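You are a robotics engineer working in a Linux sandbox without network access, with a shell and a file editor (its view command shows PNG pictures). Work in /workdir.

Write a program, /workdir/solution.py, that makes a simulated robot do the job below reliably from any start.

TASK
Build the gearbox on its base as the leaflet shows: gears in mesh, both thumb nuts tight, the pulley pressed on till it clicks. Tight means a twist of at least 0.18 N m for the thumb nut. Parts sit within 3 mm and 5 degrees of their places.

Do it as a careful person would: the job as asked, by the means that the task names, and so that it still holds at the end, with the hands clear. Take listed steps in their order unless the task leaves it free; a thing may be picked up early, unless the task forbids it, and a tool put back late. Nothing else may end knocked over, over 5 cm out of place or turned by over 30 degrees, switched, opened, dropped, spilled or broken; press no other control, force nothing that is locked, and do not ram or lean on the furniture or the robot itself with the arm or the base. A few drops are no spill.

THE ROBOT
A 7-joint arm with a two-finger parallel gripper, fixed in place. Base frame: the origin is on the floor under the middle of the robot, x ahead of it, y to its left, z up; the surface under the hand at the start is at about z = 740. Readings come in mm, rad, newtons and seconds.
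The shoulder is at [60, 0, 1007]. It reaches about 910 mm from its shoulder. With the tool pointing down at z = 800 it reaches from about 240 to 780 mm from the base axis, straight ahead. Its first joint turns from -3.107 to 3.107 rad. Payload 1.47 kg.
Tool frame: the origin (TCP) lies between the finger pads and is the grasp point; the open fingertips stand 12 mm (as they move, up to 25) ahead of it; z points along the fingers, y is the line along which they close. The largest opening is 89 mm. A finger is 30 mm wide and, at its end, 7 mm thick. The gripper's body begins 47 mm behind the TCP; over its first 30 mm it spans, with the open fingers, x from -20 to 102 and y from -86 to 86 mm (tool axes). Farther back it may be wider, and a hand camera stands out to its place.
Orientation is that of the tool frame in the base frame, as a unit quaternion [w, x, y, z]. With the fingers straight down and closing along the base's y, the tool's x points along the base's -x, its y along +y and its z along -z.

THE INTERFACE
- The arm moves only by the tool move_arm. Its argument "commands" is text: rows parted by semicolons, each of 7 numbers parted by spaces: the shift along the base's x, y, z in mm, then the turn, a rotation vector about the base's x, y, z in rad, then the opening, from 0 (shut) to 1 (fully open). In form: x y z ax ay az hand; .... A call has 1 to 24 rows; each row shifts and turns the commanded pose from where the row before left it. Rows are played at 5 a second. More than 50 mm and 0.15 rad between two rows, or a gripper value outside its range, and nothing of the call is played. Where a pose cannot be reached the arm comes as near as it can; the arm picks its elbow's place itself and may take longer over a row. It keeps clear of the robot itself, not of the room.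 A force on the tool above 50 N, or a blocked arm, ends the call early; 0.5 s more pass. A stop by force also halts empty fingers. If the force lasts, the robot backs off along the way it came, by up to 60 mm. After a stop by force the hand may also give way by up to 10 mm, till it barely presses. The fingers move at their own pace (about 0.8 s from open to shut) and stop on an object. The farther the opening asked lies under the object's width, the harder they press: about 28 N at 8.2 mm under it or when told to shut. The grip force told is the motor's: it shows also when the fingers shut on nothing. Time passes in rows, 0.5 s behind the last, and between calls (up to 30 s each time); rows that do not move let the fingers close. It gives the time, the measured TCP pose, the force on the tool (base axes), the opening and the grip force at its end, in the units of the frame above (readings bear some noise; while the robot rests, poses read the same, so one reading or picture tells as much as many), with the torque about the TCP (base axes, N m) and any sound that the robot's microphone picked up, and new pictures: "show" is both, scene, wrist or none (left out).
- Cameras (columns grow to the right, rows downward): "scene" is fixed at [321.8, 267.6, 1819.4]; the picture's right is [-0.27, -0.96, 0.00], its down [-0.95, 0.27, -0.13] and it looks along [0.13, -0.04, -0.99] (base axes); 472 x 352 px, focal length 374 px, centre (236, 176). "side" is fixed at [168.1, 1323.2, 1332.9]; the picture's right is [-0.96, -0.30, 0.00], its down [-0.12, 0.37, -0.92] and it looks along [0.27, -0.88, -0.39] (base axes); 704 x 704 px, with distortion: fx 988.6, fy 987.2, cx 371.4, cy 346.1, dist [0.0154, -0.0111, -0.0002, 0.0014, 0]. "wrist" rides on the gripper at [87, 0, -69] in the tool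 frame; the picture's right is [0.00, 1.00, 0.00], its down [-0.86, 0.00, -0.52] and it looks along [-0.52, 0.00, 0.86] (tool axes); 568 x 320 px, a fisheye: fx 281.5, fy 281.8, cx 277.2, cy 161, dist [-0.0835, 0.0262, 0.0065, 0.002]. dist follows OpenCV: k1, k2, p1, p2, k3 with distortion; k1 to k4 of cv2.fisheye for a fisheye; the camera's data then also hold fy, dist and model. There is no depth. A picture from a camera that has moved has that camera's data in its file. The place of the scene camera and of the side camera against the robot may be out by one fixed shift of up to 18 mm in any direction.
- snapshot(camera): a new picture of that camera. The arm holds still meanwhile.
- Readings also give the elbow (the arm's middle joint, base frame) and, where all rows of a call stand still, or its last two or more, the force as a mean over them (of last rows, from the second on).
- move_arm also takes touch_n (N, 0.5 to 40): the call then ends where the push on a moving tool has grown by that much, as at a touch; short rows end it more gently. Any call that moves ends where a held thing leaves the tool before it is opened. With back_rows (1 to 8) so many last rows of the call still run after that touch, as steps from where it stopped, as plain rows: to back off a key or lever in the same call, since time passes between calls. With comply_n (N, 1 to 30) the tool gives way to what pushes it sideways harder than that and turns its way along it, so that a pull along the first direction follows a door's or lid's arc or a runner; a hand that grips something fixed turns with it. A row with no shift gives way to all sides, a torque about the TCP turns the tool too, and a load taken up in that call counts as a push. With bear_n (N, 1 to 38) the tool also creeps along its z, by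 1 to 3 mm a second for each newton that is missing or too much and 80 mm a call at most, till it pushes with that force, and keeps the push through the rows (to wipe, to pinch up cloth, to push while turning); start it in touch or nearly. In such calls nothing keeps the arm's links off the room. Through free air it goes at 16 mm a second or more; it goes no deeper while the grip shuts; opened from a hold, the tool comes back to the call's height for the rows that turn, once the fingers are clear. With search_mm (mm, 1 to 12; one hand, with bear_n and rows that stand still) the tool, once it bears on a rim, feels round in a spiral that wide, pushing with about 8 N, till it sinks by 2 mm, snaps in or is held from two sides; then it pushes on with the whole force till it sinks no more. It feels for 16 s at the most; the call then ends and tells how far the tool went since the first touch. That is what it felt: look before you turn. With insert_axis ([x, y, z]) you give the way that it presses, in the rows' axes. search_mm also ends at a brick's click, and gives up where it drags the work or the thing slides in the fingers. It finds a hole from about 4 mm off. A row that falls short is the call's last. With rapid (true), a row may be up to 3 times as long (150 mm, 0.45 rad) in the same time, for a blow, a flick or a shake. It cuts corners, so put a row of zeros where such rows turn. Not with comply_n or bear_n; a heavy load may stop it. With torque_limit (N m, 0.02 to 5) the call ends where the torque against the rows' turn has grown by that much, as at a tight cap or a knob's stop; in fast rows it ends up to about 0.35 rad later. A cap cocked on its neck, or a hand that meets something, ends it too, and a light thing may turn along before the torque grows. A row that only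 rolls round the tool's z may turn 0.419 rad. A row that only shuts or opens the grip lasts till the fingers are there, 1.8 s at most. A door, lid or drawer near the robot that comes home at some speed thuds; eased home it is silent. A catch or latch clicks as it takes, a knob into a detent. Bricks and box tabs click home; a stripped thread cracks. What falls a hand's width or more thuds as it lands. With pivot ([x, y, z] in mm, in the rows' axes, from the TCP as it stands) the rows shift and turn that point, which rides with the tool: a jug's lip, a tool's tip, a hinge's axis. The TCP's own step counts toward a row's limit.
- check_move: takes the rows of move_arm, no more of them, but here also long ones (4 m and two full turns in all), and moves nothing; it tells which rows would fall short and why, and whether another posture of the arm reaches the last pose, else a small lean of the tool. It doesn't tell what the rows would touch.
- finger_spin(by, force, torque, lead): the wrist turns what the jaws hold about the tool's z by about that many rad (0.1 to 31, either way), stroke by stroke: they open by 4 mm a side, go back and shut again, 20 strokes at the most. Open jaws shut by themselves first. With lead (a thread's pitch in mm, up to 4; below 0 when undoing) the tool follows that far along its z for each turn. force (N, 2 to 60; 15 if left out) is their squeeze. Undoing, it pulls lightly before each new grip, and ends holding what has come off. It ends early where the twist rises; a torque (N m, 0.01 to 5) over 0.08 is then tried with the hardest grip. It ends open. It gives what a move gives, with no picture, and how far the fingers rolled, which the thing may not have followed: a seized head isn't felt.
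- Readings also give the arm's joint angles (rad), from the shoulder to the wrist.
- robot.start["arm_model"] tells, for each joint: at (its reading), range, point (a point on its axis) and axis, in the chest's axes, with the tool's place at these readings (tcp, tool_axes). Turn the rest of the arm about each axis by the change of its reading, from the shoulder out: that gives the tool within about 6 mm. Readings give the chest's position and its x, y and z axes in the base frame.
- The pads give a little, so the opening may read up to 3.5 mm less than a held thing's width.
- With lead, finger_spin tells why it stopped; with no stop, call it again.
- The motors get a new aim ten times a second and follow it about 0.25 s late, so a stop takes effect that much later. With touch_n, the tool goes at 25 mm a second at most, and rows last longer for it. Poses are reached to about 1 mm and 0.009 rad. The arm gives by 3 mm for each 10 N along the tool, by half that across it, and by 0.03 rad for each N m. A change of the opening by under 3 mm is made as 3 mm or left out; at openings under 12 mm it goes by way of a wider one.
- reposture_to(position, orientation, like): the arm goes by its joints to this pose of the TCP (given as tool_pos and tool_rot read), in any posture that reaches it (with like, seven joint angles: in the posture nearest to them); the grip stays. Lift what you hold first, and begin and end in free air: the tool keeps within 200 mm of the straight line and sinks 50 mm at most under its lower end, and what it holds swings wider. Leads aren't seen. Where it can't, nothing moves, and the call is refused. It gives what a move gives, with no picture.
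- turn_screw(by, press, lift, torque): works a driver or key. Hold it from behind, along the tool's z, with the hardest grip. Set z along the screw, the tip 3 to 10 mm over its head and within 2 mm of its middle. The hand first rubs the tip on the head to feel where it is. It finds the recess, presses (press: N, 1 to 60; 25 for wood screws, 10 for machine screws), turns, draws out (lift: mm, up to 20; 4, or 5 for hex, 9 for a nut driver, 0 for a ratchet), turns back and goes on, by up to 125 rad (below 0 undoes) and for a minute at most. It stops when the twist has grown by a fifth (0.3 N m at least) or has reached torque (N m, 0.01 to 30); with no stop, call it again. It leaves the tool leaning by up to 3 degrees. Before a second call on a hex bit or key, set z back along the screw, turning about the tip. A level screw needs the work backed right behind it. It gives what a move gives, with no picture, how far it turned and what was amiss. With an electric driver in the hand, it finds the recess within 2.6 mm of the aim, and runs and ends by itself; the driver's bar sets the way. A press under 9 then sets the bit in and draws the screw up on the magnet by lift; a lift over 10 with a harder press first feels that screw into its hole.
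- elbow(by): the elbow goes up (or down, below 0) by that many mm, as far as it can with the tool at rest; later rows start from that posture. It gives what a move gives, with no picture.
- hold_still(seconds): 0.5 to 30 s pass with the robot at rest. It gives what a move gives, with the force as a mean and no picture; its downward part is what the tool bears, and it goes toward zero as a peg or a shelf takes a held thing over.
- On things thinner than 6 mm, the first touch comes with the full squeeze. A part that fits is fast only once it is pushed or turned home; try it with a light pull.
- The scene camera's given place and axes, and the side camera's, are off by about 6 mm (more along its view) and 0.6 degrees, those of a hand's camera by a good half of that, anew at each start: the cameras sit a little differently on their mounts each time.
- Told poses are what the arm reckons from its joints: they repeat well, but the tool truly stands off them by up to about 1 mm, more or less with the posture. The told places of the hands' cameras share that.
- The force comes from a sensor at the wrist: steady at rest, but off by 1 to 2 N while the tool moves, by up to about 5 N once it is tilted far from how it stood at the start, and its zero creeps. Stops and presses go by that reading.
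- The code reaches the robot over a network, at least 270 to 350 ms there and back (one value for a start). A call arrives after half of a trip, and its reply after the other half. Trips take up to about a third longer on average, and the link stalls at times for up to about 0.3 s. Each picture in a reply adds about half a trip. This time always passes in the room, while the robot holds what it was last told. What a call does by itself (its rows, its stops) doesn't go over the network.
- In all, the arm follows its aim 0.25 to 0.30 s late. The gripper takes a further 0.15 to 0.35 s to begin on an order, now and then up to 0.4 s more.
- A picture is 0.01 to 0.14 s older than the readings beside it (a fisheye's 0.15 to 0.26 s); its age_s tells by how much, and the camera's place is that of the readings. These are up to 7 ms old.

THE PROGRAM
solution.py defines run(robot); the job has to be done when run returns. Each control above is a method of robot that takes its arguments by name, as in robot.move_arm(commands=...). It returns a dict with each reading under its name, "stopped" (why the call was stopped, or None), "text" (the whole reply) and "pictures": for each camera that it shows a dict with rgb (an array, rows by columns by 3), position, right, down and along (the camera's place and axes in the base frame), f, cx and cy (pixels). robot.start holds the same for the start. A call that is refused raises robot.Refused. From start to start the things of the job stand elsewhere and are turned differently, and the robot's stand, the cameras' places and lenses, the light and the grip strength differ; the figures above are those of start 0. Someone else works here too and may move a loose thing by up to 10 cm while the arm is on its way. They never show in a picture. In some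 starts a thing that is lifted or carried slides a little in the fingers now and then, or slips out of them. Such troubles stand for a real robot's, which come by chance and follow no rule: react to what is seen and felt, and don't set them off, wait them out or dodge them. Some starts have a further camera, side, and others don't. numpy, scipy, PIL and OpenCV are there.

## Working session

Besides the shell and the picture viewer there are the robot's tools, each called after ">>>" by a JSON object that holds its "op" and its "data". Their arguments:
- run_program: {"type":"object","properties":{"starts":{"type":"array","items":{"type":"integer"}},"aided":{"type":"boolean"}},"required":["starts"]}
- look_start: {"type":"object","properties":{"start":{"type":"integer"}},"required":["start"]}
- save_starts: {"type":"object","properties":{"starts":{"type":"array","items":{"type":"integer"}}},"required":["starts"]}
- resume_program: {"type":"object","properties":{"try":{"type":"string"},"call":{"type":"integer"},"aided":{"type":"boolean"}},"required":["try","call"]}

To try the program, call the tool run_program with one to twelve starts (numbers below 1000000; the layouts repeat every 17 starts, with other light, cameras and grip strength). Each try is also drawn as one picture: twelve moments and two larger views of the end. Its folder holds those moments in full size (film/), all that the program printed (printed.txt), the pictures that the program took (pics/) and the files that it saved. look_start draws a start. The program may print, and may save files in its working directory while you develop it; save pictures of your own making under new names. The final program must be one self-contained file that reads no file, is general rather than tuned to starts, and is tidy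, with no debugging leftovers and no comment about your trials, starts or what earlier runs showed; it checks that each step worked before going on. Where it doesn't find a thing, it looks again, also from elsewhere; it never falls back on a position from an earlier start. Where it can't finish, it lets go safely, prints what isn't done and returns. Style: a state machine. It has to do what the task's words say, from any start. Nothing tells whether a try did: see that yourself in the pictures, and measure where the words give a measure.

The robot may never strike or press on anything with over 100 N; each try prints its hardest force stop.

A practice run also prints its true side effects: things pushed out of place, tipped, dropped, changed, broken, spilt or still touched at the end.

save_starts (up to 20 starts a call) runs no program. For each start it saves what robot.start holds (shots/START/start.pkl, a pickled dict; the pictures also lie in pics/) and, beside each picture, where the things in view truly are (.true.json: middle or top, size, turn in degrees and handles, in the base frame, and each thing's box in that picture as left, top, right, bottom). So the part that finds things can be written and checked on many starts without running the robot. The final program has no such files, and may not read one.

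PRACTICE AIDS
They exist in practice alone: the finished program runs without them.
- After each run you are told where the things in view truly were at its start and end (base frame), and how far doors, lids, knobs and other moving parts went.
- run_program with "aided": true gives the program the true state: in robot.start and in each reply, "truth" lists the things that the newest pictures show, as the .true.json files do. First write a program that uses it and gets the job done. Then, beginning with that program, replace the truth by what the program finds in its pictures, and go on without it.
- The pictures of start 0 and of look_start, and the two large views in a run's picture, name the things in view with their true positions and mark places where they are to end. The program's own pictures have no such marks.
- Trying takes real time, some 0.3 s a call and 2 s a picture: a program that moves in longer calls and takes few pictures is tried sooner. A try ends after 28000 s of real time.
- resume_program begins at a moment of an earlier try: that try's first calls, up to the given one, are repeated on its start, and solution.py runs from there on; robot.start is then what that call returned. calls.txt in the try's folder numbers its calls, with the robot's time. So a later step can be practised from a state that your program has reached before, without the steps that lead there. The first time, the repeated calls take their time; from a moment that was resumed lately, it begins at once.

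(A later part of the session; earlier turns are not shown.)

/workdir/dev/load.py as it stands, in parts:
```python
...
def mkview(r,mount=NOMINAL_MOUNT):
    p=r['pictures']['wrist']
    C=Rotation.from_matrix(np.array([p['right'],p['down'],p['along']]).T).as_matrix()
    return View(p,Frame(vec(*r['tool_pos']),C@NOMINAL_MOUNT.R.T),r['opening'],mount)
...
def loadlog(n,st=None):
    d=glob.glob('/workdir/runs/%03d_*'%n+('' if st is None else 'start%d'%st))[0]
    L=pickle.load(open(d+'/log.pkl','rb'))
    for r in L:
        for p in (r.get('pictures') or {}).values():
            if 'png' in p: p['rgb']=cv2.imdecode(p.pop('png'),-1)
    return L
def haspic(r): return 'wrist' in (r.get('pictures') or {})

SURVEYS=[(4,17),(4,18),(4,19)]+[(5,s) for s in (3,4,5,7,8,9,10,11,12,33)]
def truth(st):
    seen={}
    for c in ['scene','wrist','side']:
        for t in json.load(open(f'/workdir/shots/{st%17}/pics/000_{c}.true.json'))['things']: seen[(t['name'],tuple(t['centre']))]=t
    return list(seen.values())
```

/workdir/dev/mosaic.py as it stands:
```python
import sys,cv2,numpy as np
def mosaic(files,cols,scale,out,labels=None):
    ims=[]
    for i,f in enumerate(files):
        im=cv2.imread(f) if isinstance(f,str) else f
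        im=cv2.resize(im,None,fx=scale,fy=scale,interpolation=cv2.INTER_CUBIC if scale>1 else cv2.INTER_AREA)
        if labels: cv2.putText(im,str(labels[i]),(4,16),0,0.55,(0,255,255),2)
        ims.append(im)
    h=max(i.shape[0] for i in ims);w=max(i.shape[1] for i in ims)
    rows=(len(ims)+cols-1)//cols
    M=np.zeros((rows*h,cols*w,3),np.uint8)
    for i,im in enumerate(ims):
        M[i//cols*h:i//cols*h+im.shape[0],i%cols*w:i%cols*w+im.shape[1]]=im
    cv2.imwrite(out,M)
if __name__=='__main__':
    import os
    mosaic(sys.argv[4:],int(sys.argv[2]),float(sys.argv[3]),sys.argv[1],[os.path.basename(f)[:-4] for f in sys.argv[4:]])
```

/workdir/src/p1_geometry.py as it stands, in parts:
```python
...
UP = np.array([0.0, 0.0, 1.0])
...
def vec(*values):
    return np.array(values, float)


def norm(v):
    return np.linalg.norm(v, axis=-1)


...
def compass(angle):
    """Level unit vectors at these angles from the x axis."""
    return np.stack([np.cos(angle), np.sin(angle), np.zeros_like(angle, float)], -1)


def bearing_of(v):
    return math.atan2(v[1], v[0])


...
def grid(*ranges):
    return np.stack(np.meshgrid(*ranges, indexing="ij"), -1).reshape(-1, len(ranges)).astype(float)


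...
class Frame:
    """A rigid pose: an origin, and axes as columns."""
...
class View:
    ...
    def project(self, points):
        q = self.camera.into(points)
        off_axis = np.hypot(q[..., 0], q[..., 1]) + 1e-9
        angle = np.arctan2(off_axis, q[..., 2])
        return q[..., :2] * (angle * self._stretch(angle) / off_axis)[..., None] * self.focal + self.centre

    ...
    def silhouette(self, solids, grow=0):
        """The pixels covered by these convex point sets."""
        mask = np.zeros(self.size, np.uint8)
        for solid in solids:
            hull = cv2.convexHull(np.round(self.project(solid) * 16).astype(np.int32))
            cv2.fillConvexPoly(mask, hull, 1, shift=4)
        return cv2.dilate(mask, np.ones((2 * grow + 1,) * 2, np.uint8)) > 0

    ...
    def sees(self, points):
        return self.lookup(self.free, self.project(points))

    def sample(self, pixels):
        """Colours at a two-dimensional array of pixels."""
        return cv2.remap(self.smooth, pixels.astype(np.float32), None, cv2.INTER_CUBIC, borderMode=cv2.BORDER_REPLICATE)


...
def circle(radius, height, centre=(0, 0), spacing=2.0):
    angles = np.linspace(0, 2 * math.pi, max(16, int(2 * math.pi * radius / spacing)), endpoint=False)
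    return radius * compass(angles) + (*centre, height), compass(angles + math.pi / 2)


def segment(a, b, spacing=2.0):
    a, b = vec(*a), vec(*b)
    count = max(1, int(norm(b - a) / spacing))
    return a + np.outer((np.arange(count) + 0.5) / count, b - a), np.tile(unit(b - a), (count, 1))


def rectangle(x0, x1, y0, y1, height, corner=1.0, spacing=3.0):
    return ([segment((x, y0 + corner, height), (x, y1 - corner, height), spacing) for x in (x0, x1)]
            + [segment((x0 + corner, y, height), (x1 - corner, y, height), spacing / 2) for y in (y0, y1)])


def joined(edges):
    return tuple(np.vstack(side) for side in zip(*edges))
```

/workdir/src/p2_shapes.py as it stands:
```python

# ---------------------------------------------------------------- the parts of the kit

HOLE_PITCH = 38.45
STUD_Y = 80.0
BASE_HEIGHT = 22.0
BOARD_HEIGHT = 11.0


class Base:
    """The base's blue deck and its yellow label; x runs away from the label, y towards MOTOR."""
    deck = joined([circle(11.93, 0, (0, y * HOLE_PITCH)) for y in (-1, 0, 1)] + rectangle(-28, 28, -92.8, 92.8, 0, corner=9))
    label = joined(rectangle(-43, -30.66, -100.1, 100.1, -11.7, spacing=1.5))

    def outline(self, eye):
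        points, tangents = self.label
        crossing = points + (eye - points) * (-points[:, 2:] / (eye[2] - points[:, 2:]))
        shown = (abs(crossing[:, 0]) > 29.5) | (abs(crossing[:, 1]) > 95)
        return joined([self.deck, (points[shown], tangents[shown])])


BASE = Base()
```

View /workdir/view/a.png

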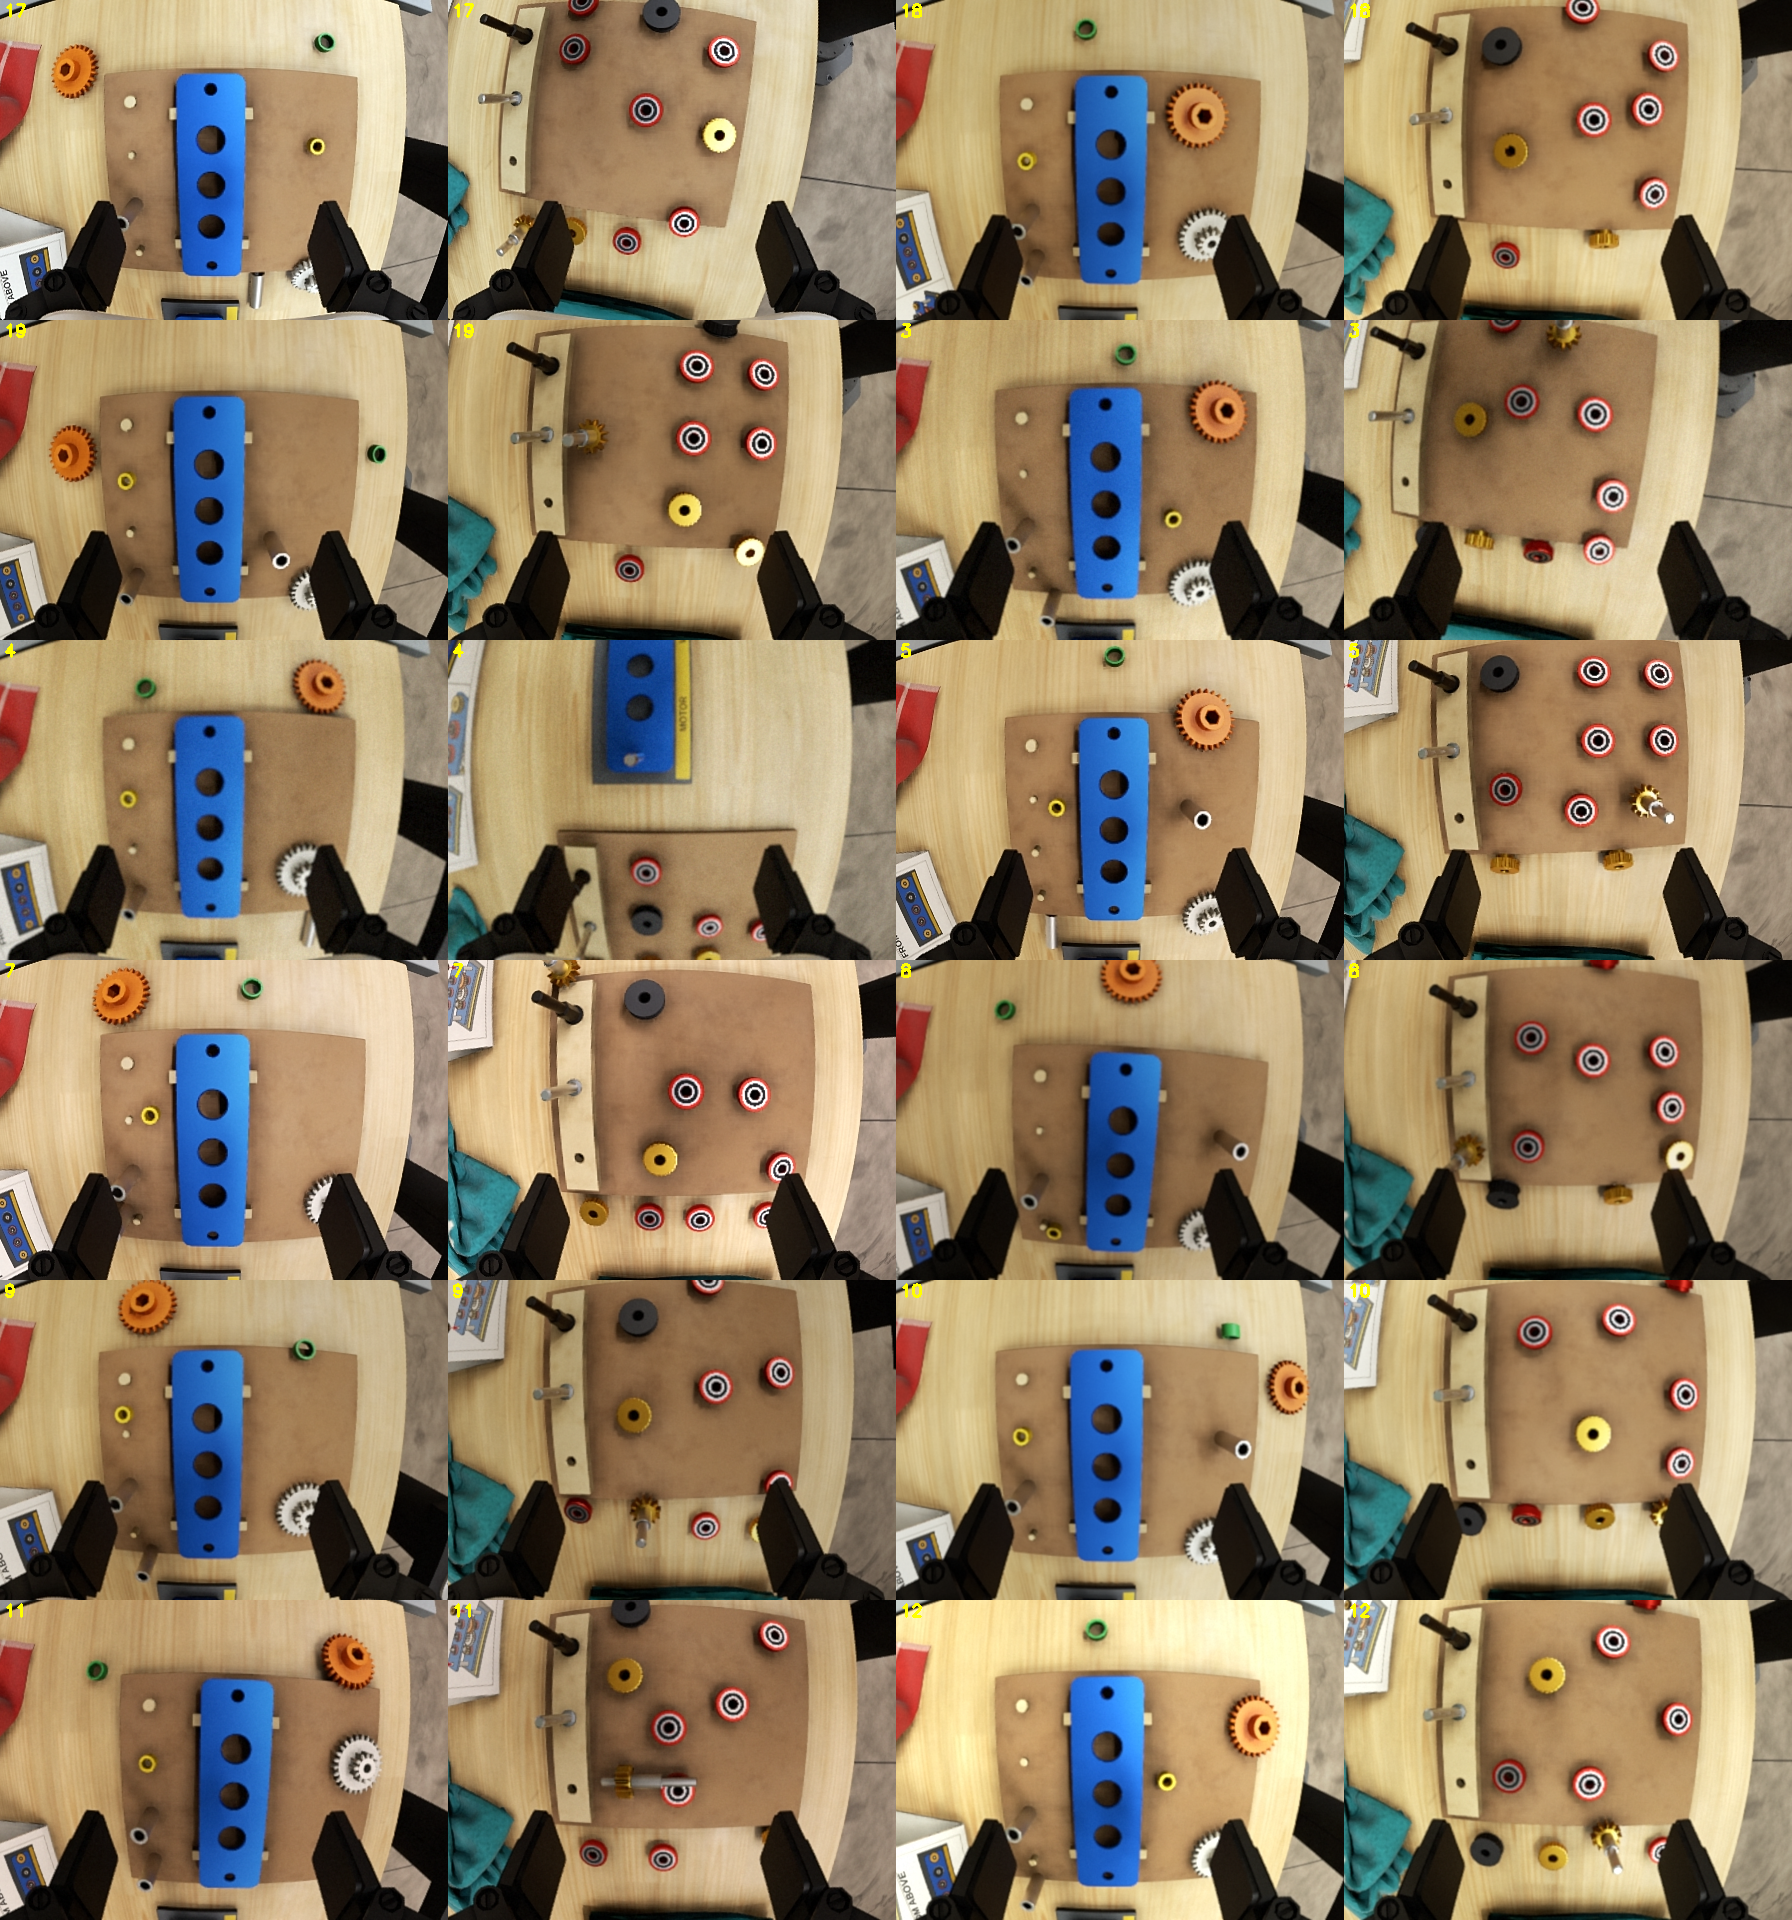

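```bash
cd /workdir
cat >> src/p2_shapes.py <<'E'

@dataclass(frozen=True)
class Band:
    """A cylindrical section of a part. Teeth stand on it from `root` out to `radius`."""
    radius: float
    low: float
    high: float
    painted: bool = True
    teeth: int = 0
    root: float = 0.0


class Turned:
    """A round part, as a stack of bands along z from its foot."""

    def __init__(self, name, colour, bands, grip, bore=0.0, rings=(), either_way=False):
        self.name, self.colour, self.bands, self.grip = name, colour, bands, bands[grip]
        self.bore, self.either_way = bore, either_way
        self.height, self.radius = bands[-1].high, max(b.radius for b in bands)
        self.middle = vec(0, 0, self.height / 2)
        painted = [b for b in bands if b.painted]
        self.heart = UP * np.average([(b.low + b.high) / 2 for b in painted], weights=[b.radius * (b.high - b.low) for b in painted])
        rims = [(b.root or b.radius - 0.1, h) for b in bands for h in (b.low, b.high)]
        rims += [(bore, h) for h in (0, self.height) if bore] + list(rings)
        self.rims = joined([circle(r, h) for r, h in rims])
        self.solids = np.array([[b.radius * compass(a) + UP * h for a in np.arange(20) * math.pi / 10 for h in (b.low, b.high)] for b in bands])
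        self.skin = np.vstack([circle(r, h, spacing=3)[0] for b in bands for r, h in
                               [(b.radius, h) for h in np.linspace(b.low, b.high, 2 + int((b.high - b.low) / 6))]
                               + [(r, b.high) for r in np.arange(b.radius - 6, 3, -6)]])

    def outline(self, eye):
        edges = [self.rims]
        distance = norm(eye[:2])
        for band in self.bands:
            if distance > band.radius + 1 and band.high - band.low > 3 and not band.teeth:
                for side in (-1, 1):
                    flank = band.radius * compass(bearing_of(eye) + side * math.acos(band.radius / distance))
                    edges.append(segment(flank + UP * band.low, flank + UP * band.high, 2 * norm(eye) / distance))
        points, tangents = joined(edges)
        shown = ~self.hides(points, eye)
        return points[shown], tangents[shown]

    def hides(self, points, eye):
        ray = eye - points
        nearest = -np.sum(points[:, :2] * ray[:, :2], 1) / (np.sum(ray[:, :2] ** 2, 1) + 1e-9)
        hidden = np.zeros(len(points), bool)
        for band in self.bands:
            a, b = ((h - points[:, 2]) / (ray[:, 2] + 1e-9) for h in (band.low + 0.05, band.high - 0.05))
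            enter, leave = np.maximum(np.minimum(a, b), 0), np.minimum(np.maximum(a, b), 1)
            closest = points[:, :2] + np.clip(nearest, enter, leave)[:, None] * ray[:, :2]
            hidden |= (enter < leave) & (norm(closest) < band.radius - 0.25)
        return hidden


class Plate:
    """The bearing plate, lengthwise along y."""
    name, colour, either_way = "bearing plate", "blue", True
    height, radius, bore = 6.0, 96.0, 0.0
    middle = heart = vec(0, 0, 3)
    grip = Band(28, 0, 6)
    bands = [grip]
    solids = np.array([[(sx * (20 + 8 * math.cos(a)), sy * (85 + 8 * math.sin(a)), h) for sx in (-1, 1) for sy in (-1, 1)
                        for a in (0, 0.8, 1.57) for h in (0, 6)]])
    skin = grid(np.linspace(-28, 28, 11), np.linspace(-93, 93, 38), (0, 6))
    face = joined([circle(11.93, 0, (0, y * HOLE_PITCH)) for y in (-1, 0, 1)] + [circle(5.05, 0, (0, y * STUD_Y)) for y in (-1, 1)]
                  + rectangle(-28, 28, -92.8, 92.8, 0, corner=9))

    def outline(self, eye):
        return self.face[0] + UP * (5.8 if eye[2] > 3 else 0.2), self.face[1]

    def hides(self, points, eye):
        reach = (3 - points[:, 2:]) / (eye[2] - points[:, 2:])
        crossing = points + (eye - points) * reach
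        return (reach[:, 0] > 0) & (abs(crossing[:, 0]) < 30) & (abs(crossing[:, 1]) < 95)


def shaft(length, middle, painted=False):
    """The bands of an 8 mm shaft with chamfered ends around its middle bands."""
    return [Band(3, 0, 1.5, painted), Band(4, 1.5, middle[0].low, painted), *middle,
            Band(4, middle[-1].high, length - 1.5, painted), Band(3, length - 1.5, length, painted)]


BEARING = Turned("flange bearing", "red", [Band(11, 0, 5), Band(14, 5, 13)], 1, 4.5, [(r, 13.2) for r in (6.3, 9.2, 11.05)])
PINION = Turned("pinion shaft", "gold", shaft(78, [Band(14, 12.5, 24, teeth=12, root=9.2), Band(6, 24, 48, False)]), -2)
PLAIN_SHAFT = Turned("plain shaft", "steel", shaft(70, [Band(7, 11, 12.7)], True), -2)
HEX_SHAFT = Turned("hex shaft", "black", shaft(84, [Band(8.5, 11, 12.7), Band(5.5, 12.7, 39)], True), -2)
WIDE_SPACER = Turned("wide spacer", "green", [Band(9, 0, 12)], 0, 7.0, either_way=True)
NARROW_SPACER = Turned("narrow spacer", "gold", [Band(7, 0, 12)], 0, 4.3, either_way=True)
DOUBLE_GEAR = Turned("double gear", "white", [Band(28, 0, 10, teeth=26, root=23.1), Band(14, 10, 24, teeth=12, root=9.1)], 0, 4.2)
OUTPUT_GEAR = Turned("output gear", "orange", [Band(28, 0, 10, teeth=26, root=23.1), Band(11, 10, 24)], 1, 5.8)
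STANDOFF = Turned("long standoff", "steel", [Band(7, 0, 48)], 0, 4.3, either_way=True)
NUT = Turned("thumb nut", "gold", [Band(8, 0, 4.5), Band(14.2, 4.5, 14.5)], 1, 4.45)
PULLEY = Turned("pulley", "black", [Band(16.1, 0, 14.6)], 0, 4.6, either_way=True)
PLATE = Plate()

E
cd dev && cat >> load.py <<'E'
def survey(st):
    n=dict((s,n) for n,s in SURVEYS)[st];c=pickle.load(open('/workdir/dev/cal.pkl','rb'))[st]
    return Frame(*c[:2]),[mkview(r,Frame(*c[2:])) for r in loadlog(n,st) if r['tag']=='survey' and haspic(r)]
BYNAME={k.name:k for k in (BEARING,PINION,PLAIN_SHAFT,HEX_SHAFT,WIDE_SPACER,NARROW_SPACER,DOUBLE_GEAR,OUTPUT_GEAR,STANDOFF,NUT,PULLEY,PLATE)}
def ortho(V,c,z,hx,hy,s=1):
    P=grid(np.arange(-hx,hx,1/s)+c[0],np.arange(-hy,hy,1/s)+c[1],[z]).reshape(int(2*hx*s),int(2*hy*s),3)
    out=np.zeros(P.shape,np.float32);best=np.full(P.shape[:2],1e9)
    for v in V:
        d=norm((P-v.camera.p)[...,:2]);k=v.sees(P)&(d<best);out[k]=v.sample(v.project(P))[k];best[k]=d[k]
    return np.clip(out,0,255).astype(np.uint8)[...,::-1].copy()
E
python3 - <<'E'
from load import *
def feat(c):
    c=c+6.;return np.stack([np.log(c[...,0]/c[...,1]),np.log(c[...,1]/c[...,2]),c.max(-1)-6],-1)
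S={}
for n,st in SURVEYS:
    if st==4: continue
    b,V=survey(st)
    woods=[]
    for v in V:
        P=grid(np.arange(-170,-60,4),np.arange(-100,100,4),[-22])+b.p;k=v.sees(P)
        if k.mean()>.3: woods.append(np.median(v.sample(v.project(P[k])[None])[0],0))
    P=grid(np.arange(32,42,2),np.arange(-90,90,4),[-12])+b.p;grey=np.median(np.vstack([v.sample(v.project(P[v.sees(P)])[None])[0] for v in V[5:7]]),0)
    w=np.median(woods,0);print(st,feat(w),feat(grey),[int(x.max()) for x in woods])
    for t in truth(st):
        k=BYNAME[t['name']]
        if t['tilt']>0: continue
        pose=Frame(vec(*t['centre'][:2],t['foot_top_z'][0]))
        for v in V:
            if norm((v.camera.p-pose.p)[:2])<170 and v.sees(pose.out(k.heart)):
                m=v.silhouette([pose.out(s) for s,bd in zip(k.solids,k.bands) if bd.painted]);m=(cv2.erode(m.astype(np.uint8),np.ones((3,3)))>0)&v.free
                S.setdefault(k.name,[]).append(v.smooth[m]/w*vec(220,200,150))
        if k is PLATE:
            for v in V:
                P=grid(np.arange(-100,-40,4),np.arange(-80,80,4),[-10])+pose.p;kk=v.sees(P)
                if kk.any(): S.setdefault('board',[]).append(v.sample(v.project(P[kk])[None])[0]/w*vec(220,200,150))
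                P=grid(np.arange(-170,-50,4),np.arange(-100,100,4),[-22])+b.p;kk=v.sees(P)
                if kk.any(): S.setdefault('wood',[]).append(v.sample(v.project(P[kk])[None])[0]/w*vec(220,200,150))
ims=[];lab=[]
for n,c in S.items():
    if n=='bearing plate': print(np.percentile(feat(np.vstack(c)),[25,50,75],0));continue
    c=np.vstack(c);c=c[np.random.permutation(len(c))[:5000]];f=feat(c);im=np.full((420,420,3),(130,90,110),np.uint8)
    for g in np.arange(-1,2.1,.25):
        col=(255,255,255) if g==0 else (150,150,150) if g%.5==0 else (110,110,110)
        cv2.line(im,(int(120+g*160),0),(int(120+g*160),420),col);cv2.line(im,(0,int(340-g*160)),(420,int(340-g*160)),col)
    for q,cc in zip(f,c): cv2.circle(im,(int(120+q[0]*160),int(340-q[1]*160)),1,np.clip(cc[::-1],0,255).tolist(),-1)
    ims.append(im);lab.append(n)
mosaic(ims,4,1,'/workdir/view/a.png',lab)
b,V=survey(5);A=ortho(V,b.p,751,200,470,2)
cv2.imwrite('/workdir/view/b.png',A)
E
```

```text
17 [  0.05   0.17 217.63] [-0.05 -0.09 81.65] [226, 227, 217, 203, 211]
18 [  0.08   0.27 212.43] [ 0.    0.03 72.94] [224, 228, 196, 212, 211]
19 [  0.1    0.25 195.31] [-0.03 -0.02 70.54] [190, 195, 213, 211, 194]
3 [  0.09   0.26 213.19] [-0.04 -0.05 69.2 ] [222, 227, 213, 205, 198]
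5 [  0.1    0.21 239.93] [ 0.   -0.01 87.21] [236, 240, 239, 250, 228]
7 [  0.11   0.18 235.18] [ 0.01 -0.07 99.04] [234, 243, 244, 232, 235]
8 [  0.12   0.28 207.9 ] [-0.02 -0.03 72.37] [190, 195, 216, 226, 207]
9 [  0.1    0.26 207.26] [ 0.   -0.02 73.56] [204, 207, 209, 210, 190]
10 [  0.07   0.21 222.45] [-0.03 -0.04 81.73] [233, 230, 215, 222, 215]
11 [  0.14   0.25 206.33] [ 0.01 -0.06 67.1 ] [203, 206, 210, 212, 196]
12 [  0.07   0.25 236.24] [-0.04 -0.02 88.5 ] [239, 224, 246, 234, 236]
33 [  0.06   0.21 239.61] [-0.06 -0.05 91.54] [246, 237, 232, 239, 252]
[[ -1.01  -0.66 148.38]
 [ -0.95  -0.58 178.28]
 [ -0.87  -0.46 197.65]]
```

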